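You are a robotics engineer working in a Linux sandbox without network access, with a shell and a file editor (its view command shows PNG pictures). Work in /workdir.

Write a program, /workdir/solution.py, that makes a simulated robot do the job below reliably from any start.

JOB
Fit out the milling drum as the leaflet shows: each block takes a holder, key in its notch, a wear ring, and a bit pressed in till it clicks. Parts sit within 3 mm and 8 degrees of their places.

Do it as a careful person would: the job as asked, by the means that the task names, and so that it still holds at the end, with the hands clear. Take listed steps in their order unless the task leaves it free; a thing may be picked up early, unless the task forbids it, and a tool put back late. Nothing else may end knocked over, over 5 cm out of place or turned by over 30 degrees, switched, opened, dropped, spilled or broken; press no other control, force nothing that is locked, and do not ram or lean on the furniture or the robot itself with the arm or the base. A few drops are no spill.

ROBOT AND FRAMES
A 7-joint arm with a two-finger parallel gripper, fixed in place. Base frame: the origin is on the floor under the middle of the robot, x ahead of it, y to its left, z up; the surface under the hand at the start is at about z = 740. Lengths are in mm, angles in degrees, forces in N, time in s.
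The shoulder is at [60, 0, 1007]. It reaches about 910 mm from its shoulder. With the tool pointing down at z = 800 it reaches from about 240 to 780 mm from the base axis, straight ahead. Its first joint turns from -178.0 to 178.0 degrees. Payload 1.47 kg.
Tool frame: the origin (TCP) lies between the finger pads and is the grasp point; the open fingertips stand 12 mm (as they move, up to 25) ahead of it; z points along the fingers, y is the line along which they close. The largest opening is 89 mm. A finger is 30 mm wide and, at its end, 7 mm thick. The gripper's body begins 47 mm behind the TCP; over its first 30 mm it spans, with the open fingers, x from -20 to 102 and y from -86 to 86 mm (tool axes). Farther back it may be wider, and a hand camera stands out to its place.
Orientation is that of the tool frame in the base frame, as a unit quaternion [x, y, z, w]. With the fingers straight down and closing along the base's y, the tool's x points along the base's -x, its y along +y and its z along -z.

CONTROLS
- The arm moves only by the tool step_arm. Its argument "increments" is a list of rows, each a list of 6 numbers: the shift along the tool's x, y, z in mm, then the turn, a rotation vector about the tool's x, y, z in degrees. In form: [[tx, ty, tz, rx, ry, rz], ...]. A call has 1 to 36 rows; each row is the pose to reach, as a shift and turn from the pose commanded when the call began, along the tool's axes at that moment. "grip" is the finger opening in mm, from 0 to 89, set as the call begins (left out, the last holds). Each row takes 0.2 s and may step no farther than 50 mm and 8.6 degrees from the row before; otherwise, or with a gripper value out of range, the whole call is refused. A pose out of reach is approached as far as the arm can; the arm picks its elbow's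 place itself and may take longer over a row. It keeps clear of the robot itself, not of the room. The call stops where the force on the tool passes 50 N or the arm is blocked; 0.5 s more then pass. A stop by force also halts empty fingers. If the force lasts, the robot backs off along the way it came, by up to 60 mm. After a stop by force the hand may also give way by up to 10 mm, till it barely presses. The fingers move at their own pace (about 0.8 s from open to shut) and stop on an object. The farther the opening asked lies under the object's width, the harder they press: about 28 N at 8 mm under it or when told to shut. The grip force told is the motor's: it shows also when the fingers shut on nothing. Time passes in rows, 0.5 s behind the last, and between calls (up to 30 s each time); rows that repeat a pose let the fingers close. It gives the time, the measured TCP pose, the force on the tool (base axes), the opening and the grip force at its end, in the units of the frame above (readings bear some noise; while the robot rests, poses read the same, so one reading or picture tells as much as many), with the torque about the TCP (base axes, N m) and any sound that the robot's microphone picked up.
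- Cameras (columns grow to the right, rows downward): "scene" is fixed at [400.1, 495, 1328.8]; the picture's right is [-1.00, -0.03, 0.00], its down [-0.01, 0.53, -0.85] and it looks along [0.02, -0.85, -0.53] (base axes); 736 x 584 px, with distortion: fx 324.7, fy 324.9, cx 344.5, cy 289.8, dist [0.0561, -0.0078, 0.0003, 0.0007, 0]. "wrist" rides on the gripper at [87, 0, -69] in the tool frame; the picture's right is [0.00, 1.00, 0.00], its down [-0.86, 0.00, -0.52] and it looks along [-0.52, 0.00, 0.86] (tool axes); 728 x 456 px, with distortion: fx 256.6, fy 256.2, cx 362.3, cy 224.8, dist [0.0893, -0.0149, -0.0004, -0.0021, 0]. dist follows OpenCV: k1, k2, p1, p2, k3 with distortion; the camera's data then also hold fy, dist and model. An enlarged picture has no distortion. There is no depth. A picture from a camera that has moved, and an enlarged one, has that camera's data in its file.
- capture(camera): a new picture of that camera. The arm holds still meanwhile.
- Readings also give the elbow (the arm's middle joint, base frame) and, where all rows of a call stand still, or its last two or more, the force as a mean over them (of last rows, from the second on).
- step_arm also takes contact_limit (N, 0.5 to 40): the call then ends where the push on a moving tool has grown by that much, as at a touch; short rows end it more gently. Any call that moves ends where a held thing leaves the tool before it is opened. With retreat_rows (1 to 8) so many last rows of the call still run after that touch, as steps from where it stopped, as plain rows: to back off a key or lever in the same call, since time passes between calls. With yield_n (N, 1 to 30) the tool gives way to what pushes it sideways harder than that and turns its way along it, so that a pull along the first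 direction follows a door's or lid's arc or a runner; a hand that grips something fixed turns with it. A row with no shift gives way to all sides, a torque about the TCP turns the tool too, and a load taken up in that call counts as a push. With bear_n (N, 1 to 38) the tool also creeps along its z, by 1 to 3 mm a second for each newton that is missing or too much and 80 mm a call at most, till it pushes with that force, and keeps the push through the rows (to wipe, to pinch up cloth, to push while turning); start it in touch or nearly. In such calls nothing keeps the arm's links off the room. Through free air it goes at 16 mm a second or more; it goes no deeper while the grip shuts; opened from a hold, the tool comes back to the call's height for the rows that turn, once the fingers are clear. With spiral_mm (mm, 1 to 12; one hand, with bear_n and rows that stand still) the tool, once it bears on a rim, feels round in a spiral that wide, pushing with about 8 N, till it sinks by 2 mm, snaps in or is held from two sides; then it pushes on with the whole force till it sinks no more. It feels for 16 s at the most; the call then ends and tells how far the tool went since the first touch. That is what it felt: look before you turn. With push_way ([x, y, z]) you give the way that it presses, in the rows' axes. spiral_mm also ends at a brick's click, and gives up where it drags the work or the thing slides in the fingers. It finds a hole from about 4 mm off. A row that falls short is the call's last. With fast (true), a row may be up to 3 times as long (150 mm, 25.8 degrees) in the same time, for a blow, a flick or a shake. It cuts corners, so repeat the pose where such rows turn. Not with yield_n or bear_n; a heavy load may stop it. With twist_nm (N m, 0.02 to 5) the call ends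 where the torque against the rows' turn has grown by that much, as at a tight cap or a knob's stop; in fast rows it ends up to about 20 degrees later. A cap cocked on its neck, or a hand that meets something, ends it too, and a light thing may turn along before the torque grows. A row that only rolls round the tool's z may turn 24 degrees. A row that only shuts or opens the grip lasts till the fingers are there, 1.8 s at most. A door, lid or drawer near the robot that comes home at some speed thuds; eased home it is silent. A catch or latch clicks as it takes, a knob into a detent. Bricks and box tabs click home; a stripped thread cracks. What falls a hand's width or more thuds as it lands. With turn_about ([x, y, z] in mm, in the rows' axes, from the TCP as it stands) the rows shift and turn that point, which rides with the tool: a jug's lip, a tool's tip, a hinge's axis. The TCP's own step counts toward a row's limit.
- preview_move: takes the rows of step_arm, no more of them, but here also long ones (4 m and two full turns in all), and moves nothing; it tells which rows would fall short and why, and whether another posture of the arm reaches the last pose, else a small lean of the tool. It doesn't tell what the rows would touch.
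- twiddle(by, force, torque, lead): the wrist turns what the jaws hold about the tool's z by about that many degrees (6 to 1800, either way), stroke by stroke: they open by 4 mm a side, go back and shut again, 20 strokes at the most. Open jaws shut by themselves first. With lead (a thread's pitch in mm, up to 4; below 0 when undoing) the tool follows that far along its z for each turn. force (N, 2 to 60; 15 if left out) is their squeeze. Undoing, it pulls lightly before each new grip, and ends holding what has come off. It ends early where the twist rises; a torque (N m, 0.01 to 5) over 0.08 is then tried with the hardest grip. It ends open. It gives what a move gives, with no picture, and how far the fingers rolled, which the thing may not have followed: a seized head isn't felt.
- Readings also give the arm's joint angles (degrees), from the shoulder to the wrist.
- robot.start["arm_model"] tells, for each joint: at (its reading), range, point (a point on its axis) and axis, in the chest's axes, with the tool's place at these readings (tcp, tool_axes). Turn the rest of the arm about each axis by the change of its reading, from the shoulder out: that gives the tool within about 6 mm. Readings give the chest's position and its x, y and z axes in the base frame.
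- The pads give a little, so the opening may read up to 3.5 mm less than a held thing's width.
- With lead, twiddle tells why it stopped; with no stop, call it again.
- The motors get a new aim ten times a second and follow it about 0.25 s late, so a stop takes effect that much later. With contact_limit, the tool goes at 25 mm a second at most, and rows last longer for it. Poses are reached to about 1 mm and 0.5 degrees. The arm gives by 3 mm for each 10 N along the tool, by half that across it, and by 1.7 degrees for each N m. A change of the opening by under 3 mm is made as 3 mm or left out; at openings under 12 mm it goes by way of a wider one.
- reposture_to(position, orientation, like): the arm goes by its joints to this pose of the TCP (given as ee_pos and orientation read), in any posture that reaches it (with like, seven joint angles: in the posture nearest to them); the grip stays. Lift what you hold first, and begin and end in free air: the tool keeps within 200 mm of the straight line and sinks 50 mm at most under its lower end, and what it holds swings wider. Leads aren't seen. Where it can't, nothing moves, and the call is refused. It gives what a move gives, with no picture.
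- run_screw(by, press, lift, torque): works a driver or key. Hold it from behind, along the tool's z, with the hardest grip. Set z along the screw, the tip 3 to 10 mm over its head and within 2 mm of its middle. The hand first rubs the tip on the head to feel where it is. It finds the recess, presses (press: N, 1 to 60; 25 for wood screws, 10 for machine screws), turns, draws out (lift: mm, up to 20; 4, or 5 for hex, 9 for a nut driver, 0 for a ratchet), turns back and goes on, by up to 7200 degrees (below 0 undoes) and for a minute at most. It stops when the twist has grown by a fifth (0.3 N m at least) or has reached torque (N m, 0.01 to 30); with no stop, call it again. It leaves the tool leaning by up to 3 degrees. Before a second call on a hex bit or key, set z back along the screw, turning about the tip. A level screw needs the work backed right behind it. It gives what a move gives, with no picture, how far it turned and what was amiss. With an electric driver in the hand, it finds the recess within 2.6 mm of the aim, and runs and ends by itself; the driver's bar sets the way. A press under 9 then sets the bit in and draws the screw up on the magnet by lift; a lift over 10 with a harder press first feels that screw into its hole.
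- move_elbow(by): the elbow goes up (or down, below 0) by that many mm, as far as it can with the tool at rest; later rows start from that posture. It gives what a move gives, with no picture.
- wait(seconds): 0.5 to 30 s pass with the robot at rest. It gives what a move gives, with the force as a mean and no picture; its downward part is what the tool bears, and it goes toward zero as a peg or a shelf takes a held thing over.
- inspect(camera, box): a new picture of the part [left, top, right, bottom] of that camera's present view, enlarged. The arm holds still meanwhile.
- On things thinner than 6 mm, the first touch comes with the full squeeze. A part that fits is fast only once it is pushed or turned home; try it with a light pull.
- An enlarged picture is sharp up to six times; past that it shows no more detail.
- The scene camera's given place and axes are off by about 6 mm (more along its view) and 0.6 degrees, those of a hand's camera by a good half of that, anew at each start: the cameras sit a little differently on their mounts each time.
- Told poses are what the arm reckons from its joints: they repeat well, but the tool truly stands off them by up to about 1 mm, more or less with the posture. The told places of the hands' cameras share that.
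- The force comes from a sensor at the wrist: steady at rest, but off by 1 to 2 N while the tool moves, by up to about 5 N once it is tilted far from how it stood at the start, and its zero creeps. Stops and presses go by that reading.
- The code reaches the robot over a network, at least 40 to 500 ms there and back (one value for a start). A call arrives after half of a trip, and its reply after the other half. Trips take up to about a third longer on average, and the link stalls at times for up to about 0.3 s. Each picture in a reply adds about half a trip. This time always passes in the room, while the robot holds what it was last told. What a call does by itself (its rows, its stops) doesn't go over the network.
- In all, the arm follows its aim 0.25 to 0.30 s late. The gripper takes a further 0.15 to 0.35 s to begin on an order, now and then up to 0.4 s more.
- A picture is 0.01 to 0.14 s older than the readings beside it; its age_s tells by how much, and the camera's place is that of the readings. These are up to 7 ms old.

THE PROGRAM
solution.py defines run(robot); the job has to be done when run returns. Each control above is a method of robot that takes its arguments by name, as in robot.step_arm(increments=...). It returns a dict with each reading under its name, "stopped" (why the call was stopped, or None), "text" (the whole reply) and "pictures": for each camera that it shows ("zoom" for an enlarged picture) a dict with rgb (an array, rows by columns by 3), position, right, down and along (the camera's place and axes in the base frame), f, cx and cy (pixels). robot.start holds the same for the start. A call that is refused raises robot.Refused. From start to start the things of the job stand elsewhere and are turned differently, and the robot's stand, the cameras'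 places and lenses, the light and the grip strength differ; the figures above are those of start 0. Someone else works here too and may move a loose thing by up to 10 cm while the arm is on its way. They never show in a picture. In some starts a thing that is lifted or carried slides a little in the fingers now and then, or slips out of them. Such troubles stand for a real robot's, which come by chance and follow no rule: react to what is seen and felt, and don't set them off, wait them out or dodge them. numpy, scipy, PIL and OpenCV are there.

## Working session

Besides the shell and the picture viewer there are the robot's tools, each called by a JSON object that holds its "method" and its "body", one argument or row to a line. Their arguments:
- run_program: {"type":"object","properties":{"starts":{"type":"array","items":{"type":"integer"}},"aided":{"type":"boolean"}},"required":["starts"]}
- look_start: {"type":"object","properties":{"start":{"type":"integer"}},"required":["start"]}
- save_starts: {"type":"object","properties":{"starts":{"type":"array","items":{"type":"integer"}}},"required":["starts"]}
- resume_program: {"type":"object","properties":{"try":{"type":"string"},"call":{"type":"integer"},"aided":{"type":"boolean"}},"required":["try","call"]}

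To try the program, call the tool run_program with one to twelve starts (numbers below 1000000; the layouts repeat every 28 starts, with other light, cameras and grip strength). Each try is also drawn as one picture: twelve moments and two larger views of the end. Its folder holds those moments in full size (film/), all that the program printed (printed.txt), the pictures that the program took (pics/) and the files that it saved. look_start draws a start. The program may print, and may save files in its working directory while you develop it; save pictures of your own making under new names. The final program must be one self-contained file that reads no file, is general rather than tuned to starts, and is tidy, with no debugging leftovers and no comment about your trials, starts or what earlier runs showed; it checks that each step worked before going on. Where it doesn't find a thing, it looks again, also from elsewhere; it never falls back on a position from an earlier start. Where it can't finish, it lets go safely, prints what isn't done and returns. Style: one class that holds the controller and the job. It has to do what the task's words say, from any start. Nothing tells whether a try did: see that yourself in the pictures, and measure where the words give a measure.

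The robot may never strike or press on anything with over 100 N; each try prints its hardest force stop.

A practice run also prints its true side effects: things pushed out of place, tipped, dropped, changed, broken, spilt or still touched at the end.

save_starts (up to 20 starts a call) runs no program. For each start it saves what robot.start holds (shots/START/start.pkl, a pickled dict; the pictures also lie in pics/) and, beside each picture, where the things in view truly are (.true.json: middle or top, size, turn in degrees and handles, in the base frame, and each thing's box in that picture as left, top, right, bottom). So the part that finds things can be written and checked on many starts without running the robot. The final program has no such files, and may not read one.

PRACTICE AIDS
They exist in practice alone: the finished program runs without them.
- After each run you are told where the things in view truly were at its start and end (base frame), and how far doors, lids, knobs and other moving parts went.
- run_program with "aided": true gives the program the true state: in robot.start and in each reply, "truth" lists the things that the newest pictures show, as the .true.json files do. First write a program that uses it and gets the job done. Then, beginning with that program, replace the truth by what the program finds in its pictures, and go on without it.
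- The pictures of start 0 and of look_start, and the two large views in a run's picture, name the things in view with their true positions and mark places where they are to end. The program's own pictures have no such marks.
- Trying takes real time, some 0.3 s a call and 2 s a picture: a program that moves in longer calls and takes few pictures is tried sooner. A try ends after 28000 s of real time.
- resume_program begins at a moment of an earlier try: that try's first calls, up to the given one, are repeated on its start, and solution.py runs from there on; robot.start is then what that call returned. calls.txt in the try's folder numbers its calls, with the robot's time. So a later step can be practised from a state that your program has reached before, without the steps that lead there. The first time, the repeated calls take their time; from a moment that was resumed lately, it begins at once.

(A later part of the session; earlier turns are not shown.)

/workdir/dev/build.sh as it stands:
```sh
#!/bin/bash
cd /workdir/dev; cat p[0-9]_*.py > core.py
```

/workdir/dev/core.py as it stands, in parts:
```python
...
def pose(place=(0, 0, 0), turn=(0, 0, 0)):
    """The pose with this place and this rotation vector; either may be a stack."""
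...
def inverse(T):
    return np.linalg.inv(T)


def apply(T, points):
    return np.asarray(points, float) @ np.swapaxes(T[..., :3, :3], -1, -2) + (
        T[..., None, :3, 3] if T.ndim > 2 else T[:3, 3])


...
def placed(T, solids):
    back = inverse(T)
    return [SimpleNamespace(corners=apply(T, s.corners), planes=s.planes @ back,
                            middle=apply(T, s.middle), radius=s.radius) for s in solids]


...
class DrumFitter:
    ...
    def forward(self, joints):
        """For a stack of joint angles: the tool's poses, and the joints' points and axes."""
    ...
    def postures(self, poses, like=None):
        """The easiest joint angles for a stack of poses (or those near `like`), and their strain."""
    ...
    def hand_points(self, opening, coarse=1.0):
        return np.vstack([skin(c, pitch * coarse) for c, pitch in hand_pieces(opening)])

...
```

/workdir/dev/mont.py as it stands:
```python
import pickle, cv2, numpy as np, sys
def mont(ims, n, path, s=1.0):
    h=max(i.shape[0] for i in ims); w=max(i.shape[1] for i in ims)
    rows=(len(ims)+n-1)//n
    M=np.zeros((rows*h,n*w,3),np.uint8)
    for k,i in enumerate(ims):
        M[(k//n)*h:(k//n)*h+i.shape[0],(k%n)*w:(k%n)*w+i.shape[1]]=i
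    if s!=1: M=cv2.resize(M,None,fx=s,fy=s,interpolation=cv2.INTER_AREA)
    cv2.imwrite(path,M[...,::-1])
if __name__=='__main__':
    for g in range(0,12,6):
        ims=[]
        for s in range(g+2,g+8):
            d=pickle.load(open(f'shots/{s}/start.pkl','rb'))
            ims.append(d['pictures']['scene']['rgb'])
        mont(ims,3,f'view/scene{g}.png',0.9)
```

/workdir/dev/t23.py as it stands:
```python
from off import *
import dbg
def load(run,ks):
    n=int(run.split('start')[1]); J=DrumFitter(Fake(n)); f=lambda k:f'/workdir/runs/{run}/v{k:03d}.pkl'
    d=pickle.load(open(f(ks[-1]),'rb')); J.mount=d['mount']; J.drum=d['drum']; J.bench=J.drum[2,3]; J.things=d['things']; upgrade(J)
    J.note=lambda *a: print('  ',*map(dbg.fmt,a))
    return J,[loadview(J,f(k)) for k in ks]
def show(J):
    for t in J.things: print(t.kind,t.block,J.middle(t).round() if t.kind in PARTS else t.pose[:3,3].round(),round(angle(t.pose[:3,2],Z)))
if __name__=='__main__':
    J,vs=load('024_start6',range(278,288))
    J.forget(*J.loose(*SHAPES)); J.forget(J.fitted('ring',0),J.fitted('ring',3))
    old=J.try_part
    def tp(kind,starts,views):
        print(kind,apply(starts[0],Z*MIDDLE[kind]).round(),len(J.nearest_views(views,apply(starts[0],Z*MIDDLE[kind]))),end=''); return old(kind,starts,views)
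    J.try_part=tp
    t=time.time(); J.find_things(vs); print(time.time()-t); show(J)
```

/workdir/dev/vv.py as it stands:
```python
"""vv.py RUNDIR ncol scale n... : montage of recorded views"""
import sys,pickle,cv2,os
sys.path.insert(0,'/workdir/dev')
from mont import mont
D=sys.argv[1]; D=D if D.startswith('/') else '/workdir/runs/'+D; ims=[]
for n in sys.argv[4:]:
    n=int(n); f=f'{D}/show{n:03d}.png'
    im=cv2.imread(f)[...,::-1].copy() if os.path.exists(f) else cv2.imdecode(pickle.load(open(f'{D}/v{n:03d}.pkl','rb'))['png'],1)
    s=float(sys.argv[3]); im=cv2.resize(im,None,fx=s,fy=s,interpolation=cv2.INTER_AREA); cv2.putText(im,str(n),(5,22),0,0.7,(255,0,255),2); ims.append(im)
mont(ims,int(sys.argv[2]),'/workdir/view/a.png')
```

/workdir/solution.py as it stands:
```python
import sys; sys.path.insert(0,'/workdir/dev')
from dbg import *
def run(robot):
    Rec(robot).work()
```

```bash
cd /workdir; cat dev/p1_base.py
```

```text
"""Fits out a milling drum: a holder, a wear ring and a cutter bit for each of its four blocks.

Lengths are in mm, angles in degrees, forces in N. Poses are 4 x 4 matrices in the base frame.
"""
from contextlib import suppress
from itertools import product
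from types import SimpleNamespace

import cv2
import numpy as np
from scipy import ndimage
from scipy.optimize import least_squares
from scipy.spatial import ConvexHull
from scipy.spatial.transform import Rotation

X, Y, Z = np.eye(3)


# ---------------------------------------------------------------- geometry

def unit(v):
    v = np.asarray(v, float)
    return v / (np.linalg.norm(v, axis=-1, keepdims=True) + 1e-12)


def pose(place=(0, 0, 0), turn=(0, 0, 0)):
    """The pose with this place and this rotation vector; either may be a stack."""
    place, turn = np.broadcast_arrays(np.asarray(place, float), np.asarray(turn, float))
    out = np.zeros(place.shape[:-1] + (4, 4))
    rotation = Rotation.from_rotvec(np.radians(turn).reshape(-1, 3))
    out[..., :3, :3] = rotation.as_matrix().reshape(place.shape + (3,))
    out[..., :3, 3] = place
    out[..., 3, 3] = 1
    return out


def spin(axis, angle):
    return pose(turn=np.multiply.outer(angle, axis))


def frame(place, z, x):
    """The pose at this place with this z axis, and its x axis as near as can be to x."""
    z = unit(z)
    y = unit(np.cross(z, x))
    out = pose(place)
    out[:3, :3] = np.c_[np.cross(y, z), y, z]
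    return out


def inverse(T):
    return np.linalg.inv(T)


def apply(T, points):
    return np.asarray(points, float) @ np.swapaxes(T[..., :3, :3], -1, -2) + (
        T[..., None, :3, 3] if T.ndim > 2 else T[:3, 3])


def turn_of(T):
    return Rotation.from_matrix(T[..., :3, :3]).as_rotvec(degrees=True)


def angle(a, b):
    return np.degrees(np.arccos(np.clip((unit(a) * unit(b)).sum(-1), -1, 1)))


def heading(v):
    return np.degrees(np.arctan2(v[..., 1], v[..., 0]))


def level(bearing):
    """The horizontal unit vector with this heading."""
    a = np.radians(bearing)
    return np.stack([np.cos(a), np.sin(a), 0 * a], -1)


def wrap(a):
    return (a + 180) % 360 - 180


def soft(value, edge, width):
    """A smooth step from 0 to 1 as the value passes the edge."""
    return np.clip(0.5 + (value - edge) / (2 * width), 0, 1)


def box(x, y, z):
    return np.array(list(product(x, y, z)), float)


def barrel(*profile):
    """The corners of a convex body of revolution with this (radius, height) profile."""
    return np.vstack([level(np.arange(0, 360, 22.5)) * r + Z * z for r, z in profile])


def solid(corners):
    """A convex body as its corners, its bounding planes and its bounding sphere."""
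    planes = np.unique(ConvexHull(corners).equations.round(4), axis=0)
    middle = (corners.min(0) + corners.max(0)) / 2
    return SimpleNamespace(corners=corners, planes=planes, middle=middle,
                           radius=np.linalg.norm(corners - middle, axis=1).max())


def placed(T, solids):
    back = inverse(T)
    return [SimpleNamespace(corners=apply(T, s.corners), planes=s.planes @ back,
                            middle=apply(T, s.middle), radius=s.radius) for s in solids]


def gap(points, solids, most=30.0):
    """The distance of each point from the nearest solid (below 0 inside), up to `most`."""
    flat = np.ascontiguousarray(points.reshape(-1, 3).T, np.float32)
    out = np.full(flat.shape[1], most, np.float32)
    low, high = flat.min(1), flat.max(1)
    for s in solids:
        a, b = np.float32([s.corners.min(0) - most, s.corners.max(0) + most])
        if (a < high).all() and (b > low).all():
            near = np.flatnonzero(((flat > a[:, None]) & (flat < b[:, None])).all(0))
            planes = np.float32(s.planes)
            out[near] = np.minimum(out[near], (planes[:, :3] @ flat[:, near] + planes[:, 3:]).max(0))
    return out.reshape(points.shape[:-1])


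def first_hit(origin, ways, solids, shrink=0.0):
    """How far rays from the origin along these unit vectors run till they meet a solid."""
    out = np.full(len(ways), np.inf)
    for s in solids:
        to = s.middle - origin
        near = np.flatnonzero(to @ to - (ways @ to) ** 2 < s.radius ** 2)
        if len(near):
            rate = s.planes[:, :3] @ ways[near].T
            rate[np.abs(rate) < 1e-9] = 1e-9
            run = -(s.planes[:, :3] @ origin + s.planes[:, 3] + shrink)[:, None] / rate
            enter = np.where(rate < 0, run, 0).max(0)
            leave = np.where(rate > 0, run, np.inf).min(0)
            out[near] = np.minimum(out[near], np.where(enter < leave, enter, np.inf))
    return out


def skin(corners, pitch):
    """Points on the faces of a six-faced body whose corners are in the order of box()."""
    c = corners.reshape(2, 2, 2, 3)
    steps = [np.linspace(0, 1, int(np.linalg.norm(np.diff(c, axis=k), axis=-1).max() / pitch) + 2)
             for k in range(3)]
    t = np.array(list(product(*steps)))
    t = t[((t == 0) | (t == 1)).any(1)]
    w = np.stack([1 - t, t], -1)
    return np.einsum('ni,nj,nk,ijkd->nd', w[:, 0], w[:, 1], w[:, 2], c)


def line(a, b, count):
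    """Edge points: rows of a place and a tangent."""
    a, b = np.asarray(a, float), np.asarray(b, float)
    t = np.linspace(0.1, 0.9, count)[:, None]
    return np.hstack([a + t * (b - a), np.tile(unit(b - a), (count, 1))])


def circle(radius, centre, count, start=0, end=360):
    a = start + (np.arange(count) + 0.5) / count * (end - start)
    return np.hstack([level(a) * radius + centre, level(a + 90)])


def moved(T, edges):
    return np.hstack([apply(T, edges[:, :3]), edges[:, 3:] @ T[:3, :3].T])


# ---------------------------------------------------------------- the things of the job

BENCH_HEIGHT = 740.0

# The drum's frame lies on the bench under its middle, with x away from the side that the blocks
# lean to. A block's frame lies in the mouth of its bore, with z out of it and x to the notch.
BLOCKS = [pose(place) @ spin(Z, 180) @ spin(Y, lean) for place, lean in (
    ((63.9, -120, 108.1), 16), ((29.9, -40, 121.1), 22),
    ((-5.3, 40, 130.6), 28), ((-41.3, 120, 136.3), 34))]
BLOCK_FACE = np.vstack(
    [line((-29, -28, 0), (-29, 28, 0), 10), circle(14.1, 0, 24, 30, 330)]
    + [line((a, s * b, 0), (c, s * d, 0), count) for s in (1, -1) for a, b, c, d, count in (
        (-29, 28, 19, 28, 8), (19, 28, 29, 20, 3), (29, 20, 29, 5.6, 3), (14, 5.6, 29, 5.6, 4))])
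FACES = np.vstack([moved(block, BLOCK_FACE) for block in BLOCKS])
SHELL = [pose((-78, 0, -216.5)) @ spin(Y, lean) @ pose(300 * Z) for lean in (1, 11, 21, 31)]
DRUM = [solid(corners) for corners in (
    [box((-98.5, 98.5), (-207, 207), (0, 10))]
    + [barrel((11, 10), (9, 19)) + (x, y, 0) for x in (-74, 74) for y in (-190, 190)]
    + [apply(T, box((-26, 26), (-170, 170), (-14, 0))) for T in SHELL]
    + [np.array([(x, y + t, z) for t in (-5, 5) for x, z in ((-85, 10), (85, 10), (85, 25),
                                                             (0, 60), (-85, 70))], float)
       for y in (-140, 140)]
    + [apply(T, [(x, y, z) for y in (-28, 28)
                 for x, z in ((29, 0), (-29, 0), (-30.5, -33), (-17.5, -100), (29, -90))])
       for T in BLOCKS])]

# The bench top reaches this far in the drum's frame; its back strip holds stores.
BENCH_X, BENCH_Y = (-220, 365), (-650, 650)
STORES = [solid(box((365, 800), (-900, 900), (0, 240))), solid(box((500, 800), (-900, 900), (0, 900)))]

# A part's frame lies in its underside with z along its axis; a holder's key is on its x side.
KEY = np.array([(x, y, z) for y in (-5, 5)
                for x, z in ((12, 23), (27, 23), (27, 60.4), (21.4, 67), (12, 67))], float)
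KEY_EDGES = np.vstack(
    [line((a, y, b), (c, y, d), count) for y in (-5, 5) for a, b, c, d, count in (
        (27, 25, 27, 60.4, 8), (27, 60.4, 21.5, 67, 3), (21.5, 36, 21.5, 67, 6), (15, 24, 27, 24, 3))]
    + [line((x, -5, z), (x, 5, z), 3) for x, z in ((27, 60.4), (21.9, 67), (27, 23))])
PROFILES = {
    'holder': [((11.7, 0), (13.7, 2), (13.7, 35)), ((22, 35), (22, 75.5), (20.5, 77)),
               ((13.4, 77), (13.4, 82), (12.4, 83))],
    'ring': [((22, 0), (22, 10))],
    'bit': [((8, 0), (9.7, 2), (9.7, 44)), ((19, 44), (19, 55.5)), ((15, 55.5), (15, 62)),
            ((17.2, 62), (9, 83)), ((8.5, 83), (5, 92), (0.3, 97))]}
RIMS = {
    'holder': ((11.7, 0), (13.7, 2), (22, 35), (22, 75.5), (20.5, 77), (13.4, 82), (10.4, 83)),
    'ring': ((21.8, 10), (14.2, 10)),
    'bit': ((8, 0), (19, 44), (19, 55.5), (17.2, 62), (9, 83))}
MIDDLE = {'holder': 50.0, 'ring': 5.0, 'bit': 55.0}
PARTS = tuple(PROFILES)
FLIPPED = pose(10 * Z, 180 * X)     # a ring is the same either way up

# How high a fitted part's underside lies over its block's face, and how far it has to go from
# where it begins to enter. A bit's retainer bites over the last stretch, and holds it there.
SEAT = {'holder': -35.0, 'ring': 42.0, 'bit': 8.0}
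TRAVEL = {'holder': 35.0, 'ring': 6.0, 'bit': 40.0}
RETAINED = 20.0

# The wooden stands: half width, height and the radius of their four holes.
STANDS = {'holder stand': (70, 36, 15), 'bit stand': (65, 40, 11.2)}
LEAFLET_TOP = np.array([112.0, 0, 265])

SHAPES = {kind: [solid(barrel(*piece)) for piece in pieces] for kind, pieces in PROFILES.items()}
SURFACE = {kind: np.vstack([s.corners for s in solids]) for kind, solids in SHAPES.items()}
SHAPES['key'] = [solid(KEY)]
SHAPES['leaflet'] = [solid(np.array([p + Y * y for y in (-210, 210) for p in (
    0 * X, LEAFLET_TOP, LEAFLET_TOP + 81 * X, 193 * X)]))]
SHAPES.update({kind: [solid(box((-half, half), (-half, half), (0, height)))]
               for kind, (half, height, _) in STANDS.items()})
EDGES = {kind: np.vstack([circle(r, Z * z, int(r) + 8) for r, z in rims])
         for kind, rims in RIMS.items()}
EDGES['leaflet'] = np.vstack([line(-210 * Y, 210 * Y, 40)] + [
    line(Y * y, Y * y + 0.5 * LEAFLET_TOP, 14) for y in (-210, 210)])
EDGES.update({kind: np.vstack([moved(spin(Z, a), np.vstack([
    line((half, -half, height), (half, half, height), 8), circle(hole, (37, 37, height), 14)]))
    for a in (0, 90, 180, 270)]) for kind, (half, height, hole) in STANDS.items()})

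# First guesses for the joints, each with the elbow's swivel; all but the first serve near the base.
POSTURES = ((0, (0, 0, 0, 110, 0, 65, 0)), (90, (80, 20, -70, 160, 35, 40, 0)),
            (-90, (-80, 20, 70, 160, -35, 40, 0)))
WRIST_CAMERA = frame((87, 0, -69.6), (-0.517, 0, 0.856), Y)
ALL_WAYS = np.vstack([(spin(Z, np.linspace(0, 360, count, False)) @ spin(Y, tilt))[:, :3, 2]
                      for tilt, count in ((0, 1), (20, 8), (45, 14), (70, 20), (90, 24), (110, 20),
                                          (135, 14), (160, 8), (180, 1))])
CARRY_HEIGHT = 58.0     # a carried part just clears the stands and what lies on the bench
SHOVES = np.arange(20, 101, 20)
NO_PLAN = SimpleNamespace(cost=np.inf, thing=None, act=None)
FAINT = 0.3     # if a picture bears out a smaller share of a model's edges, the thing isn't there
SURE = 0.42     # from this share on, a fit is believed
GOOD = 0.56     # from this share on, no other pose is tried
IN_VIEW = 9     # so many of the hand's pieces can show in the wrist camera


def fingertip(opening):
    """How far the fingertips stand ahead of the TCP at this opening."""
    return np.sqrt(51.7 ** 2 - (opening / 2 - 10) ** 2) - 26.5


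def hand_pieces(opening):
    """The hand in the tool frame, as six-faced bodies, each with the pitch to sample it at."""
    y, z = opening / 2, fingertip(opening)
    corner = z - 60 - 20 * (opening / 89) ** 0.7
    link = np.array([(x, *p) for x in (-7, 7) for p in (
        (y + 12, z - 55), (y + 18, z - 42), (y + 38, corner - 14), (y + 51, corner + 3))])
    finger = [(box((-15.5, 15.5), (y, y + 7.5), (z - 40, z)), 4),
              (box((-8.5, 8.5), (y + 7.5, y + 14), (z - 40, z - 8)), 6),
              (box((-14, 14), (y + 2, y + 19), (z - 56, z - 38)), 8), (link, 8)]
    body = box((-25, 25), (-52, 52), (-155, -47))
    body[::2, 0] *= 1.5
    stalk = box((35, 88), (-6, 6), (-128, -112))
    stalk[4:, 2] += 32
    return finger + [(c * (1, -1, 1), pitch) for c, pitch in finger] + [
        (body, 14), (stalk, 14), (box((76, 108), (-15, 15), (-99, -65)), 12),
        (box((-55, -30), (-18, 18), (-121, -80)), 12),
        (box((-42, 42), (-55, 55), (-280, -155)), 25)]


def grips(kind, first_roll=0.0):
    """The ways to hold a part: the tool's poses in the part's frame, their widths and their costs.

    They come as arrays by style and by roll about the part's axis. A style is a pitch about the
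    closing line and a place on the pads; with a pitch above 0 the camera faces the part's foot.
    """
    styles = []
    for pitch in [-8, 8, *range(-60, 61, 15)] if kind == 'ring' else range(-165, 181, 15):
        sine, cosine = abs(np.sin(np.radians(pitch))), np.cos(np.radians(pitch))
        if kind == 'ring':
            # The pads' lowest corners stay just off the bench, so far to one side of the ring's axis.
            asides = {0: (15.5, 7.5, 23.5), 8: (10, 20), 15: (5.5, 13)}.get(
                abs(pitch), [(45 - abs(pitch)) / 5.5])
            places = [(5, np.copysign(1, pitch) * (15.5 - 3.5 * sine - aside * cosine),
                       3.5 * cosine - aside * sine, abs(pitch) / 15 + 0.5 * (k > 0))
                      for k, aside in enumerate(asides)]
        elif kind == 'holder':
            places = [(57.5, 0, 12, 0), (57.5, 6, 8, 0.5), (57.5, -6, 8, 0.5), (66, 0, 7, 0.8),
                      (55, 0, 4, 1.5)]
        else:
            places = [(50, 0, 13, 0), (50, 0, 8, 0.2), (50, 0, 4, 0.7)] + [
                (50, sign * side, 8, 0.2) for sign in (1, -1) for side in (5, 9.5)]
            if 45 <= abs(pitch) <= 135:
                places += [(24, 0, 7, 2.0), (12, 0, 7, 2.5)]
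        styles += [(pitch, *place) for place in places]
    pitch, height, side, reach, cost = np.array(styles).T[..., None]
    rolls = first_roll + np.arange(0, 360, 15)
    centred = pose(height[..., None] * Z) @ spin(Z, rolls) @ spin(Y, 180 - pitch)
    widths = np.where(height < 44, 19.4, 38.0) if kind == 'bit' else np.full(height.shape, 44.0)
    bulge, across = np.zeros(centred.shape[:2]), level(rolls)[:, 1]
    if kind == 'holder':
        # The key may lie under a pad; unless it lies flat on it, the holder is apt to roll.
        x, y, z = np.moveaxis(apply(inverse(centred), KEY_EDGES[:, :3]), -1, 0)
        under = (np.abs(x + side[..., None]) < 16) & (z < reach[..., None] + 0.5)
        bulge = np.maximum(0, (np.abs(y) * under).max(-1) - 22)
        cost = cost + np.minimum(bulge, 1) * np.where(np.abs(across) > 0.99, 1, 4)
    shift = np.stack(np.broadcast_arrays(-side, -np.sign(across) * bulge / 2,
                                         reach - fingertip(widths + bulge)), -1)
    found = centred @ pose(shift), widths + bulge, cost + np.abs(pitch) / 90 + 0 * bulge
    if kind != 'holder':
        return found
    # A holder also just fits between the fingers end to end.
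    endwise = (pose(41.5 * Z) @ spin(Z, rolls) @ spin(Y, 90) @ spin(Z, [[90], [-90]])
               @ pose(Z * (8 - fingertip(83))))
    return tuple(map(np.vstack, zip(found, (endwise, np.full((2, 24), 83.0), np.full((2, 24), 6.0)))))


def overhang(kind, grip):
    """How far short of its seat a part is when the pads of this grip come down on the ring."""
    if kind != 'bit':
        return np.zeros(grip.shape[:-2])
    pad = apply(grip, skin(box((-15.5, 15.5), (0, 0.1), fingertip(38) - np.array([40, 0])), 2))
    over_ring = np.hypot(pad[..., 0], pad[..., 1]) < 13
    return np.maximum(0, 44.5 - np.where(over_ring, pad[..., 2], np.inf).min(-1))


def on_the_way_in(kind):
    """Poses of a part along its way into its seat, in the seat's frame."""
    return pose(np.outer(np.arange(0, TRAVEL[kind], 4), Z))


def ways_out(tools):
    """Two ways along which the fingers slide off a part: the most upward one, and straight back."""
    closing = tools[..., :3, 1]
    return np.array([unit(Z - closing * closing[..., 2:]), -tools[..., :3, 2]])


def cheapest(plans):
    """The plan to prefer: a cheap one, that fits the part at once, of a part already looked at."""
    return min((plan for plan in plans if plan.cost < np.inf), default=NO_PLAN,
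               key=lambda plan: plan.cost + 2 * (plan.act == 'shift') - 2 * plan.thing.examined)
```

```bash
cd /workdir/dev; cat > t60.py <<'E'
from t23 import *
import pickle
np.set_printoptions(suppress=True,precision=1,linewidth=170)
run='039_start105'
J,vs=load(run,[26,27])
d=[pickle.load(open(f'/workdir/runs/{run}/v{k:03d}.pkl','rb')) for k in (24,25,26,27)]
h=[t for t in d[3]['things'] if t.kind=='holder' and t.block is None]
h=min(h,key=lambda t:np.linalg.norm(t.pose[:2,3]-(283,222)))
print(h.pose[:3,3], apply(inverse(J.drum),h.pose[:3,3]))
sol=placed(h.pose,SHAPES['holder'])
for x in d:
    T=x['tool']; print(T[:3,3],T[:3,2]*100,x['opening'],gap(apply(T,J.hand_points(x['opening'])),sol,200).min())
q=J.postures(np.array([x['tool'] for x in d]))[0]; print(q)
path=J.forward(np.linspace(q[2],q[3],25))[0]
for T in path: print(T[:3,3],gap(apply(T,J.hand_points(d[3]['opening'])),sol,200).min().round())
E
python3 t60.py; sed -n 76,84p ../runs/039_start105/calls.txt
```

```text
[282.8 221.7 740.9] [-207.3  122.6    0.5]
[303.3 174.2 920.4] [-46.8  10.2 -87.8] 69.7 86.19397
[235.5 242.5 920.8] [ 10.6 -46.6 -87.8] 69.7 86.54739
[161.8 236.9 858.6] [ 68.4 -46.2 -56.4] 69.7 88.26373
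[264.3 281.1 873.5] [ 25.6 -44.4 -85.9] 69.7 51.293274
[[ 23.1 -11.    0.1 136.5  16.5  78.9 -20.8]
 [ 66.8 -11.2  -0.  136.7 -16.7  78.8  21.2]
 [ 99.2   0.6   0.6 146.2 -37.2  80.8  72.6]
 [ 68.6  -0.9  -0.1 135.3 -25.6  68.1  15.6]]
[161.8 236.9 858.6] 88.0
[164.3 238.7 858.2] 85.0
[166.9 240.6 857.8] 82.0
[169.7 242.5 857.6] 79.0
[172.6 244.5 857.4] 75.0
[175.6 246.5 857.3] 72.0
[178.8 248.6 857.3] 69.0
[182.2 250.6 857.4] 67.0
[185.6 252.7 857.6] 64.0
[189.3 254.8 857.8] 62.0
[193.1 256.8 858.2] 59.0
[197.  258.9 858.6] 56.0
[201.2 261.  859.2] 54.0
[205.5 263.  859.8] 52.0
[210.  265.  860.6] 51.0
[214.6 266.9 861.4] 50.0
[219.4 268.8 862.4] 49.0
[224.4 270.7 863.4] 48.0
[229.6 272.5 864.5] 47.0
[234.9 274.2 865.8] 47.0
[240.5 275.8 867.1] 47.0
[246.2 277.3 868.6] 47.0
[252.  278.7 870.1] 48.0
[258.1 279.9 871.7] 49.0
[264.3 281.1 873.5] 51.0
76 124.2 s inspect
77 125.9 s reposture_to
78 126.0 s inspect
79 128.0 s reposture_to
80 128.0 s inspect
81 130.6 s reposture_to
82 130.6 s inspect
83 132.2 s step_arm
84 133.5 s reposture_to
```

```bash
cd /workdir; python3 dev/s.py 039 113 | cut -c1-200; grep -n "bit 1" -A22 runs/039_start113/log.txt | cut -c1-200 | head -90
```

```text
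# 039_start113
[47 v19] refit holder 0.62 [0.4 -0.3 -3.2][-0.7 0.1 -0. ]
   ( 49 [49 v20] plan fit holder at [337. 591. 743.] tilt 0 cost 0.5 pitch 0 w44 goal [483. 384. 817.] 1.0 )
[53 v21] refit holder 0.06 [0.1 -0. 0. ][0. 0.1 -0. ]
[53 v21] !!! the holder isn't where it was [118. 130. 125.]
   ( 92 [74 v29] plan fit holder at [158. 380. 743.] tilt 0 cost 0.4 pitch 0 w44 goal [483. 384. 817.] 1.0 )
[104 v35] refit holder 0.68 [-0.4 -4.6 -1.5][-3.4 0.9 -0. ]
   ( 127 [109 v36] plan fit holder at [271. 659. 743.] tilt 0 cost 0.6 pitch 15 w44 goal [404. 419. 831.] 0.9 )
[140 v42] refit holder 0.69 [1.7 -3.1 -1. ][-2.6 -0.6 -0. ]
   ( 165 [145 v43] plan fit holder at [91. 671. 743.] tilt 0 cost 0.6 pitch 15 w44 goal [325. 453. 842.] 0.9 )
[182 v50] key 8.35 9.00
   ( 182 [182 v50] plan fit holder at [316. 692. 765.] tilt 90 cost 3.0 pitch 60 w44 goal [245. 486. 850.] 0.8 )
[191] heard thud
[191] STOP the held thing left the tool; the commanded pose is now the measured one
[192 v51] !!! the holder slipped out of the fingers [20. 187. 264.]
[219 v59] seat 0.72 [0.4 -0.3 -2.1][0. 0. -0.] 70
[235 v63] plan shift holder at [353. 746. 765.] tilt 90 cost 5.9 pitch 45 w44 goal [48. 585. 743.] 1.0
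[239] STOP stopped in row 9: the arm was blocked; the commanded pose is now the measured one
[239 v64] down [23.6 0.5 -20.8][-0.1 0.5 -0.1] stopped in row 9: the arm was blocked; the commanded pose is
[241 v64] !!! the fingers didn't get a true hold of the holder [199. 172. 89.]
[254 v68] plan shift holder at [353. 746. 765.] tilt 90 cost 6.3 pitch -75 w44 goal [48. 585. 743.] 1.0
   ( 291 [291 v74] plan fit holder at [51. 584. 743.] tilt 1 cost 0.6 pitch 15 w44 goal [245. 486. 850.] 0.8 )
[305 v76] in hand 0.58 [-0.1 -0.1 0.7][-0.3 -0.5 -0. ]
[329 v81] seat 0.48 [0.3 -0.6 -1.4][0. 0. 0.] 70
   ( 337 [337 v83] plan fit ring at [669. 433. 744.] tilt 4 cost 1.1 pitch -8 w44 goal [468. 369. 891.] 1.0 )
[345 v84] grip 0.00 44.00 [0.5, 0.0, 4.7]
[347 v84] !!! the fingers didn't get a true hold of the ring [239. -217. 78.]
[356 v86] refit ring 0.30 [-1.2 3.6 -3.7][0.9 -1.7 0. ]
[356 v86] second thoughts 0.82 [-5.3 10.4 -3.7][0.5 3.2 66.8]
   ( 356 [356 v86] plan fit ring at [664. 444. 743.] tilt 1 cost 1.6 pitch -15 w44 goal [468. 369. 891.] 1.0 )
[373 v88] spiral [1.6 -0.1 -3.3][0.2 0.3 -0.4] None
   ( 386 [386 v91] plan fit ring at [236. 333. 743.] tilt 0 cost 2.4 pitch 0 w44 goal [384. 398. 903.] 0.9 )
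[395] STOP stopped in row 5: the held thing left the tool; the commanded pose is now the measured one
[396 v92] !!! the ring slipped out of the fingers [-151. 31. 186.]
[431 v102] refit ring 0.84 [0.6 0.7 -3.3][0.4 0.6 0. ]
   ( 449 [431 v102] plan fit ring at [234. 332. 743.] tilt 1 cost 2.4 pitch 0 w44 goal [384. 398. 903.] 0.9 )
[458 v107] refit ring 0.85 [0.5 0.5 -3.8][0.2 0.6 0. ]
[483 v112] plan shift bit at [427. 4. 761.] tilt 90 cost 3.1 pitch -60 w38 goal [621. 35. 761.] 0.0
[495 v114] in hand 0.82 [1. -0.3 6.1][-0.1 2.1 -0. ]
[508 v116] refit ring 0.82 [0.9 0.1 -4.4][-0.3 1.2 -0. ]
   ( 527 [508 v116] plan fit ring at [425. 113. 743.] tilt 1 cost 1.2 pitch 0 w44 goal [215. 455. 914.] 0.8 )
[555 v125] refit bit 0.44 [-0. 1.1 -1.7][-2.7 0.1 -0. ]
[555 v125] second thoughts 0.77 [-1. 4. -4.2][3.3 -0. 8.6]
   ( 555 [555 v125] plan fit bit at [625. 30. 761.] tilt 89 cost 2.0 pitch 75 w38 goal [474. 376. 858.] 1.0 )
[564] STOP stopped in row 7: the held thing left the tool; the commanded pose is now the measured one
[564 v126] !!! the bit slipped out of the fingers [2. -335. 90.]
   ( 600 [600 v136] plan fit bit at [661. 106. 761.] tilt 90 cost 2.5 pitch 75 w38 goal [474. 376. 858.] 1.0 )
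[614 v138] seat 0.25 [-0.2 -0. -0.1][-0. -0. 0.] 56
[643 v141] plan shift bit at [676. 233. 761.] tilt 89 cost 6.2 pitch -90 w38 goal [607. 129. 761.] 0.0
[668 v145] refit bit 0.74 [1.3 -3. -3.5][-0.5 0.4 0. ]
   ( 668 [668 v145] plan fit bit at [610. 132. 761.] tilt 90 cost 2.9 pitch 60 w38 goal [393. 407. 871.] 0.9 )
[682 v147] seat 0.39 [0. -0.4 0. ][0. 0. -0.] 74
[682 v147] !!! the block doesn't look as it should [-7. -42. 244.]
[688 v147] lowered [16.9 0.5 -30.3][-0.1 0.1 -0.1] stopped in row 17: the force on the tool changed by as much
   ( 714 [714 v153] plan fit bit at [531. 174. 760.] tilt 88 cost 2.9 pitch 60 w38 goal [393. 407. 871.] 0.9 )
[729 v155] seat 0.36 [-0.6 0.5 0.1][-0. -0. 0.] 77
[761 v158] plan shift bit at [608. 423. 761.] tilt 90 cost 6.6 pitch 105 w38 goal [555. 159. 761.] 0.0
[784 v162] refit bit 0.68 [-1.1 3.6 1.8][1.7 -0.2 -0. ]
   ( 784 [784 v162] plan fit bit at [554. 157. 760.] tilt 89 cost 2.8 pitch 75 w38 goal [311. 438. 880.] 0.9 )
[796 v164] seat 0.36 [-0.3 0.3 -0.2][-0. -0. 0.] 57
[796 v164] !!! the block doesn't look as it should [-54. 40. 249.]
[802 v164] lowered [8.5 0.3 -31.6][-0. 0.2 0.2] stopped in row 17: the force on the tool changed by as much
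[827 v170] refit bit 0.20 [-2.8 -0.5 -0.4][0.5 2.1 -0. ]
[827 v170] second thoughts 0.67 [-7.2 -0.5 -0.1][0.9 1.2 -117.9]
   ( 827 [827 v170] plan fit bit at [538. 171. 761.] tilt 89 cost 2.4 pitch 75 w38 goal [311. 438. 880.] 0.9 )
[839 v172] seat 0.36 [-0.2 0.3 -0.1][-0. -0. 0.] 60
   ( 865 [865 v175] plan fit bit at [496. 519. 761.] tilt 89 cost 5.3 pitch 90 w38 goal [228. 469. 885.] 0.8 )
[878 v177] seat 0.07 [-0. -0. 0.][0. 0. -0.] 16
[909 v180] check bit 3 0.73 [2.1 0.3 -1.4] 0.46
[916 v182] check bit 0 0.68 [-0.4 -0.3 -1.9] 0.94
289:== state 635 bit 1 t=1036
290-[643 v141] refit bit 0.74 [ 0.4 -2.8  0.8][0.7 0.3 0. ]
291:== state 643 bit 1 t=1064
292-[643 v141] plan shift bit at [676. 233. 761.] tilt 89 cost 6.2 pitch -90 w38 goal [607. 129. 761.] 0.0
293-[646 v142] refit bit 0.71 [0.5 0.  0.1][ 0.   0.2 -0. ]
294-[647 v142] down [-0.   0.1  1.2][-0.  -0.  -0.2] None
295-[648 v142] grip 37.50 38.00 [0.5, 0.8, 0.0]
296-[649 v142] lift 37.50 [0.2, 0.6, -3.1] None [ 0.  0. 30.]
297-[654 v143] in hand 0.82 [1.6 0.1 3.4][-0.3  3.1  0. ]
298-[656 v143] lowered [-0.6 -0.1 -5.6][-0.1 -0.1 -0.1] stopped in row 8: the force on the tool changed by as much a
299:== state 658 bit 1 t=1103
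300-[668 v145] refit bit 0.74 [ 1.3 -3.  -3.5][-0.5  0.4  0. ]
301:== state 668 bit 1 t=1118
302-[668 v145] plan fit bit at [610. 132. 761.] tilt 90 cost 2.9 pitch 60 w38 goal [393. 407. 871.] 0.9
303-[673 v146] refit bit 0.75 [ 0.3 -0.   0.5][ 0. -0.  0.]
304-[674 v146] down [-0.5  0.3  0.1][-0.2 -0.1  0.1] None
305-[675 v146] grip 37.50 38.00 [0.3, 0.6, -0.1]
306-[676 v146] lift 37.50 [0.0, 0.7, -3.4] None [ 0.  0. 30.]
307-[676 v146] carry [[-74.0, -414.0, 89.0], [-13.0, -310.0, 89.0]]
308-[682 v147] in hand 0.78 [ 4.3 -0.1 -0.7][ 0.1  0.8 -0. ]
309-[682 v147] seat 0.39 [ 0.  -0.4  0. ][ 0.  0. -0.] 74
310-[682 v147] !!! the block doesn't look as it should [ -7. -42. 244.]
311-[688 v147] lowered [ 16.9   0.5 -30.3][-0.1  0.1 -0.1] stopped in row 17: the force on the tool changed by as much 
312:== state 690 bit 1 t=1163
313-[697 v149] seat 0.73 [ 0.7  0.1 -1.8][-0. -0. -0.] 66
314-[697 v149] check ring 3 0.78 [ 1.  -0.5 -0.1] 0.42
315-[697 v149] seat 0.72 [-0.   0.6 -1.7][ 0. -0. -0.] 82
316-[697 v149] check ring 2 0.77 [ 1.2  0.4 -0.6] 0.38
317-[705 v151] seat 0.66 [-0.1 -0.3 -1.7][-0. -0. -0.] 81
318-[705 v151] check ring 1 0.73 [ 1.2 -0.5 -0.4] 0.45
319-[705 v151] seat 0.63 [-0.8 -0.5 -1.1][ 0. -0.  0.] 61
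320-[705 v151] check bit 0 0.64 [ 0.5 -0.5 -0.2] 1.00
321-[714 v153] refit bit 0.72 [-1.1 -2.7 -0.5][-1.7  0.7 -0. ]
322:== state 714 bit 1 t=1193
323-[714 v153] plan fit bit at [531. 174. 760.] tilt 88 cost 2.9 pitch 60 w38 goal [393. 407. 871.] 0.9
324-[720 v154] refit bit 0.81 [-0.   0.   0.4][ 0.1 -0.1 -0. ]
325-[721 v154] down [-0.7 -0.2  0.7][ 0.2 -0.1 -0. ] None
326-[722 v154] grip 37.20 38.00 [0.8, 0.4, -0.1]
327-[723 v154] lift 37.20 [0.0, 0.5, -3.5] None [ 8.  9. 30.]
328-[723 v154] carry [[-85.0, -334.0, 88.0], [-15.0, -294.0, 88.0]]
329-[729 v155] in hand 0.84 [-0.7 -0.3 -0.2][0.1 0.3 0. ]
330-[729 v155] seat 0.36 [-0.6  0.5  0.1][-0. -0.  0.] 77
331-[731 v155] in [-0.6  1.  23.8][0.  0.2 0. ] [-0.4, 1.6, -3.6]
332-[732 v155] push [-0.2  1.7  6.2][-0.6  0.4 -0.1] 7.01 [-5.1, 0.9, 9.6] False
333-[735 v156] refit bit 0.74 [-0.  -0.1 -0.1][ 0.3 -0.  -0. ]
334:== state 735 bit 1 t=1230
335-[740 v156] bear 0.00 8.44 [ 0.25 -0.06  0.1 ] [0. 0. 0.] 
336-[741 v156] bear -0.08 6.21 [ 0.12 -0.33  0.05] [0.18 0.07 0.07] 
337-[742 v156] bear 1.85 4.78 [-0.66  0.17 -0.27] [0.2  0.07 0.08] 
338-[743 v156] bear 6.40 4.77 [-0.88 -1.64 -0.36] [-0.08 -0.06 -0.03] 
339-[744 v156] bear 9.97 4.65 [-1.51 -1.15 -0.61] [-0.86  1.64 -0.35] 
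340-[745 v156] bear 12.14 4.27 [-0.65 -0.64 -0.26] [0.1  2.91 0.04] 
341-[746 v156] bear 13.89 2.62 [-0.45  0.25 -0.18] [0.05 3.76 0.02] 
342-[747 v156] bear 14.22 0.91 [0.03 0.31 0.01] [1.52 3.26 0.61] 
343-[748] heard snap
344-[748 v156] bear 13.36 -2.46 [-0.19 -1.36 -0.08] [1.27 3.05 0.51] snap
345-[749 v156] bear 13.82 -2.26 [ 0.02 -0.51  0.01] [0.95 4.4  0.38] 
346-[750 v156] press 0.00 ['', '', '', '', '', '', '', '', 'snap', '', ''] [0.1, 0.5, -0.1] [ 1.6 -0.1  2.4][0.1 0.2 0.1] [ 0.46  1.59 -6.11]
347-== state 751 bit 2 t=1248
348-[761 v158] refit bit 0.74 [-1.   1.7 -0.1][-0.4  0.4 -0. ]
349-== state 761 bit 2 t=1274
350-[761 v158] plan shift bit at [608. 423. 761.] tilt 90 cost 6.6 pitch 105 w38 goal [555. 159. 761.] 0.0
351-[766 v159] refit bit 0.77 [ 1.  -0.4  0.6][0.3 0.3 0. ]
352-[767 v159] down [0.1 0.2 0.3][-0.1  0.1 -0.1] None
353-[768 v159] grip 37.50 38.00 [-0.1, 0.4, -0.4]
354-[769 v159] lift 37.50 [0.0, 0.4, -3.6] None [ 0.  0. 30.]
355-[774 v160] in hand 0.77 [ 0.3  0.2 -0.2][-0.1 -0.2 -0. ]
356-[776 v160] lowered [-1.5  0.1 -4.6][ 0.1  0.1 -0.2] stopped in row 8: the force on the tool changed by as much a
--
376:[819 v168] check bit 1 0.77 [0.9 1.  0.4] 1.58
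377-[819 v168] seat 0.57 [ 0.1  0.1 -1.2][0. 0. 0.] 48
378-[819 v168] check bit 0 0.69 [-0.2 -0.9 -1.1] 1.23
379-[827 v170] refit bit 0.20 [-2.8 -0.5 -0.4][ 0.5  2.1 -0. ]
380-[827 v170] second thoughts 0.67 [-7.2 -0.5 -0.1][   0.9    1.2 -117.9]
381-== state 827 bit 2 t=1391
382-[827 v170] plan fit bit at [538. 171. 761.] tilt 89 cost 2.4 pitch 75 w38 goal [311. 438. 880.] 0.9
383-[830 v171] refit bit 0.80 [ 0.  -0.1 -0.2][-0.1 -0.2  0. ]
384-[831 v171] down [-0.1 -0.4  0.3][ 0.  -0.4 -0.1] None
385-[832 v171] grip 38.00 38.00 [0.1, 0.4, -0.1]
386-[833 v171] lift 38.00 [-0.2, 0.6, -3.4] None [ 8.  9. 30.]
387-[833 v171] carry [[-81.0, -340.0, 91.0], [-24.0, -284.0, 91.0]]
388-[839 v172] in hand 0.83 [-0.1  0.1 -0.3][ 0.  -0.6 -0. ]
389-[839 v172] seat 0.36 [-0.2  0.3 -0.1][-0. -0.  0.] 60
390-[841 v172] in [ 0.3  0.3 16.3][-0.  -0.  -0.2] [0.8, 0.6, -3.9]
391-[842 v172] push [0.4 0.4 0.8][-0.8  0.6  0.2] 1.86 [-1.7, -2.5, 8.1] False
392-[845 v173] refit bit 0.73 [-0.1 -0.   0. ][ 0.1 -0.2 -0. ]
393-== state 845 bit 2 t=1429
394-[851 v173] bear 0.00 3.43 [-0.14  0.04 -0.08] [0. 0. 0.] 
395-[852 v173] bear 0.07 0.94 [ 0.59 -0.12  0.31] [-0.11 -0.14 -0.06] 
396-[853 v173] bear 4.03 -0.11 [-1.26 -0.77 -0.67] [-0.87 -0.49 -0.46] 
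```

```bash
cd /workdir; cat dev/p8_job.py; cat dev/mk.py
```

```text
    # ------------------------------------------------------------ the job

    def fitted(self, kind, block):
        return next((t for t in self.things if t.kind == kind and t.block == block), None)

    def done(self, kind, block):
        thing = self.fitted(kind, block)
        return thing is not None and thing.home

    def check_fitted(self, things):
        """Looks closely at these parts to learn whether they sit in their seats."""
        seats = [self.seat(thing.kind, thing.block) for thing in things]
        middles = np.array([apply(seat, Z * MIDDLE[t.kind]) for t, seat in zip(things, seats)])
        faces = [apply(self.drum @ BLOCKS[thing.block], 0 * Z) for thing in things]
        views = self.close_look(np.mean([*middles, *faces], 0), 2, 45 + 30 * len(things))
        for thing, seat, middle in zip(things, seats, middles):
            model = self.model(thing.kind, middle, thing)
            starts = [thing.pose, *seat @ on_the_way_in(thing.kind)]
            T, mark = self.best_fit(starts, model, views, (3, 2.5, 2, 1.5, 1),
                                    [0.5, 0.5, 0.1, 1, 1, 1])
            if mark < GOOD and thing.kind == 'ring':
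                T, mark = self.second_thoughts('ring', seat, model, views)
            T = inverse(self.locate_block(thing.block, views)[0]) @ T
            x, y, z = (apply(T, Z * MIDDLE[thing.kind]) - middle) @ seat[:3, :3]
            tilt = angle(T[:3, 2], seat[:3, 2])
            self.note('check', thing.kind, thing.block, mark, np.round([x, y, z], 1), tilt)
            # A holder or a ring that is all the way down is centred by its seat.
            aside = np.hypot(x, y) > (2.6 if thing.kind == 'bit' else 4)
            thing.pose, thing.home = T, z < 2.2 and tilt < 5 and not aside
            # A bare holder's top can pass for a ring that sits askew.
            if mark < (GOOD if thing.kind == 'ring' and not thing.home else SURE) or z < -3.5:
                raise Lost(f"the {thing.kind} isn't in its seat", thing)
            if not thing.home:
                # A bit has to be pressed on: pulling at it would lift its holder out.
                thing.block = thing.block if thing.kind == 'bit' else None
                thing.examined = thing.keyed
                raise Trouble(f"the {thing.kind} doesn't sit right")

    def check_drum(self):
        """Looks over the topmost fitted part of each block, two blocks at a time."""
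        for pair in ((3, 2), (1, 0)):
            stacks = [[self.fitted(kind, block) for kind in PARTS if self.fitted(kind, block)]
                      for block in pair]
            tops = [stack[-1] for stack in stacks if stack and stack[-1].home]
            if tops:
                self.check_fitted(tops)

    def look_round(self, near=None):
        """Looks for the parts that are missing: first about this spot, then all over the bench."""
        views = [] if near is None else self.survey(near)
        if views:
            self.find_things(views)
        if not views or any(self.missing(kind) for kind in PARTS):
            views += self.survey()
            self.forget(*self.loose('leaflet', *STANDS))
            for thing in self.loose(*PARTS):
                thing.examined, best = False, self.nearest_views(views, self.middle(thing))
                if self.refit(thing, best, (3, 2, 2)) < SURE:
                    self.forget(thing)
            self.find_things(views)
            self.find_seated(views)
            self.suspect_rings(views)
        self.note('found', [self.missing(kind) for kind in PARTS])

    def advance(self, kind, block):
        """Takes the next step towards this block's part of this kind."""
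        seated = self.fitted(kind, block)
        if seated:
            return self.press(seated) if kind == 'bit' else self.check_fitted([seated])
        if not self.loose(kind):
            self.look_round()
            raise Trouble(f'had to look for a {kind}')
        plan = self.choose(kind, block)
        if not plan.thing.examined:
            return self.examine(plan.thing)
        self.note('plan', plan)
        if plan.act in ('shove', 'roll'):
            return self.shove(plan)
        self.take(plan)
        return self.fit_held(plan, block) if plan.act == 'fit' else self.put_down(plan)

    def is_over_open_bench(self):
        points = apply(self.tool, self.moving_points())
        drops = np.linspace(0, points[:, 2].min() - self.bench, 8)
        return (self.inland(self.tool[:3, 3]) > 60
                and gap(points - np.outer(drops, Z)[:, None], self.obstacles()).min() > 5)

    def free_hand(self):
        """Puts the held part down in the open, by feel, however it hangs in the fingers."""
        if abs(self.opening - self.held.width) > 6 and self.is_over_open_bench():
            return self.lay_down()
        plan = self.put_down_plan()
        if plan.cost < np.inf:
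            goal = plan.goal @ plan.grip
        else:
            spots = self.free_spots(self.held)
            if not spots:
                raise Trouble('found no open place on the bench')
            goal = frame(spots[0][0] + 40 * Z, -Z, spots[0][0] - self.shoulder)
        self.travel(pose(Z * 100) @ goal, self.bench + 320, goal)
        self.lower(pose(Z * (self.bench - goal[2, 3])) @ goal)

    def lay_down(self):
        """Lowers what is still held straight down, and lets go where it comes to rest."""
        if self.held is not None:
            with suppress(Lost):
                self.lower(pose(Z * (self.bench - self.tool[2, 3])) @ self.tool)

    def recover(self, trouble):
        """Gets back to an empty hand and to known places for all things."""
        for _ in range(3):
            print(f'Setback: {trouble}.')
            try:
                if isinstance(trouble, Lost):
                    spot = self.middle(trouble.thing)
                    self.forget(trouble.thing)
                    self.look_round(spot)
                    if spot[2] > self.bench + 70:
                        self.sound_up_to = None
                elif self.held is not None:
                    self.free_hand()
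                return
            except Trouble as further:
                trouble = further
        self.lay_down()

    def next_job(self):
        """The kind of part and the block that are next in the leaflet's order, if any is left."""
        for stage, kind in enumerate(PARTS):
            blocks = [block for block in range(len(BLOCKS)) if self.setbacks[kind][block] < 9
                      and not self.done(kind, block) and all(self.done(k, block) for k in PARTS[:stage])]
            if blocks:
                return kind, min(blocks, key=lambda block: self.setbacks[kind][block] // 3)
        return 'end', None

    def fit_all(self):
        """Works till the drum is done, and looks it over between stages and after a fall."""
        for _ in range(200):
            kind, block = self.next_job()
            self.checkpoint(f'{kind} {block}')
            try:
                if self.sound_up_to != kind:
                    self.check_drum()
                    self.sound_up_to = kind
                if block is None:
                    return
                self.advance(kind, block)
            except (Trouble, self.robot.Refused) as trouble:
                if block is not None:
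                    self.setbacks[kind][block] += 1
                self.recover(trouble)

    def withdraw(self):
        """Empties the hand, lifts it clear and opens it."""
        self.lay_down()
        up = self.raised(self.tool, self.bench + 340, self.joints)
        self.follow([pose(Z * 60) @ self.tool] if up is None else up[0])
        self.set_grip(89)

    def checkpoint(self, *a):
        pass

    def take_stock(self):
        """Finds the drum and all that lies about it."""
        views = self.find_drum()
        views += self.survey()
        self.adjust(views, (5, 4, 3, 2, 1.5, 1, 1))
        self.find_things(views)
        self.suspect_rings(views)
        self.note('found', [self.missing(kind) for kind in PARTS])

    def work(self):
        try:
            self.take_stock()
            self.fit_all()
        except (Trouble, self.robot.Refused) as trouble:
            print(f'Giving up: {trouble}.')
        with suppress(Trouble, self.robot.Refused):
            self.withdraw()
        undone = [f'the {kind} of block {block + 1}' for kind in PARTS
                  for block in range(len(BLOCKS)) if not self.done(kind, block)]
        print('Not done: ' + ', '.join(undone) + '.' if undone else 'The drum is fitted out.')
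"""mk.py dev|final : writes /workdir/solution.py (final = core.py without the hooks)"""
import sys,re,os
os.system('/workdir/dev/build.sh')
if sys.argv[1]=='dev':
    open('/workdir/solution.py','w').write("import sys; sys.path.insert(0,'/workdir/dev')\nfrom dbg import *\ndef run(robot):\n    Rec(robot).work()\n")
else:
    s=open('/workdir/dev/core.py').read()
    s=re.sub(r"    def (note|show|checkpoint)\(self, \*a\):\n        pass\n\n?","",s)
    s=re.sub(r"^ *self\.(note|show|checkpoint)\(.*\)\n","",s,flags=re.M)
    s=s.rstrip()+"\n\n\ndef run(robot):\n    DrumFitter(robot).work()\n"
    s=re.sub(r"\n\n\n(    #|    def )",r"\n\n\1",s)
    open(sys.argv[2] if sys.argv[2:] else '/workdir/solution.py','w').write(s)
```

```bash
cd /workdir; ls runs/039_start113 | grep -c pkl; ls runs/039_start113/show*; ls runs/039_start113/pics | tail -5; grep -h " seat " runs/039_start*/log.txt runs/037_start*/log.txt | awk '{print $4}' | sort -n | awk '{a[int($1*10)]++} END{for(k in a) print k, a[k]}' | sort -n; grep -c "doesn't look as" runs/03[579]_start*/log.txt | grep -v ":0"
```

```text
182
runs/039_start113/show031.png
runs/039_start113/show038.png
runs/039_start113/show045.png
runs/039_start113/show056.png
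runs/039_start113/show058.png
runs/039_start113/show070.png
runs/039_start113/show076.png
runs/039_start113/show078.png
runs/039_start113/show080.png
runs/039_start113/show088.png
runs/039_start113/show097.png
runs/039_start113/show099.png
runs/039_start113/show104.png
runs/039_start113/show109.png
runs/039_start113/show114.png
runs/039_start113/show118.png
runs/039_start113/show120.png
runs/039_start113/show122.png
runs/039_start113/show131.png
runs/039_start113/show133.png
runs/039_start113/show138.png
runs/039_start113/show143.png
runs/039_start113/show147.png
runs/039_start113/show148.png
runs/039_start113/show150.png
runs/039_start113/show155.png
runs/039_start113/show160.png
runs/039_start113/show164.png
runs/039_start113/show165.png
runs/039_start113/show167.png
runs/039_start113/show172.png
runs/039_start113/show177.png
runs/039_start113/show179.png
runs/039_start113/show181.png
966_zoom.png
970_zoom.json
970_zoom.png
973_zoom.json
973_zoom.png
0 3
2 1
3 7
4 5
5 25
6 76
7 119
8 375
9 9
runs/035_start68/log.txt:2
runs/035_start74/log.txt:1
runs/035_start76/log.txt:1
runs/035_start77/log.txt:3
runs/035_start78/log.txt:2
runs/035_start80/log.txt:1
runs/035_start911/log.txt:1
runs/037_start83/log.txt:1
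runs/039_start113/log.txt:2
```

```bash
cd /workdir; python3 dev/vv.py 039_start113 3 0.7 138 147 155 164 172 177
```

```text
(no output)
```

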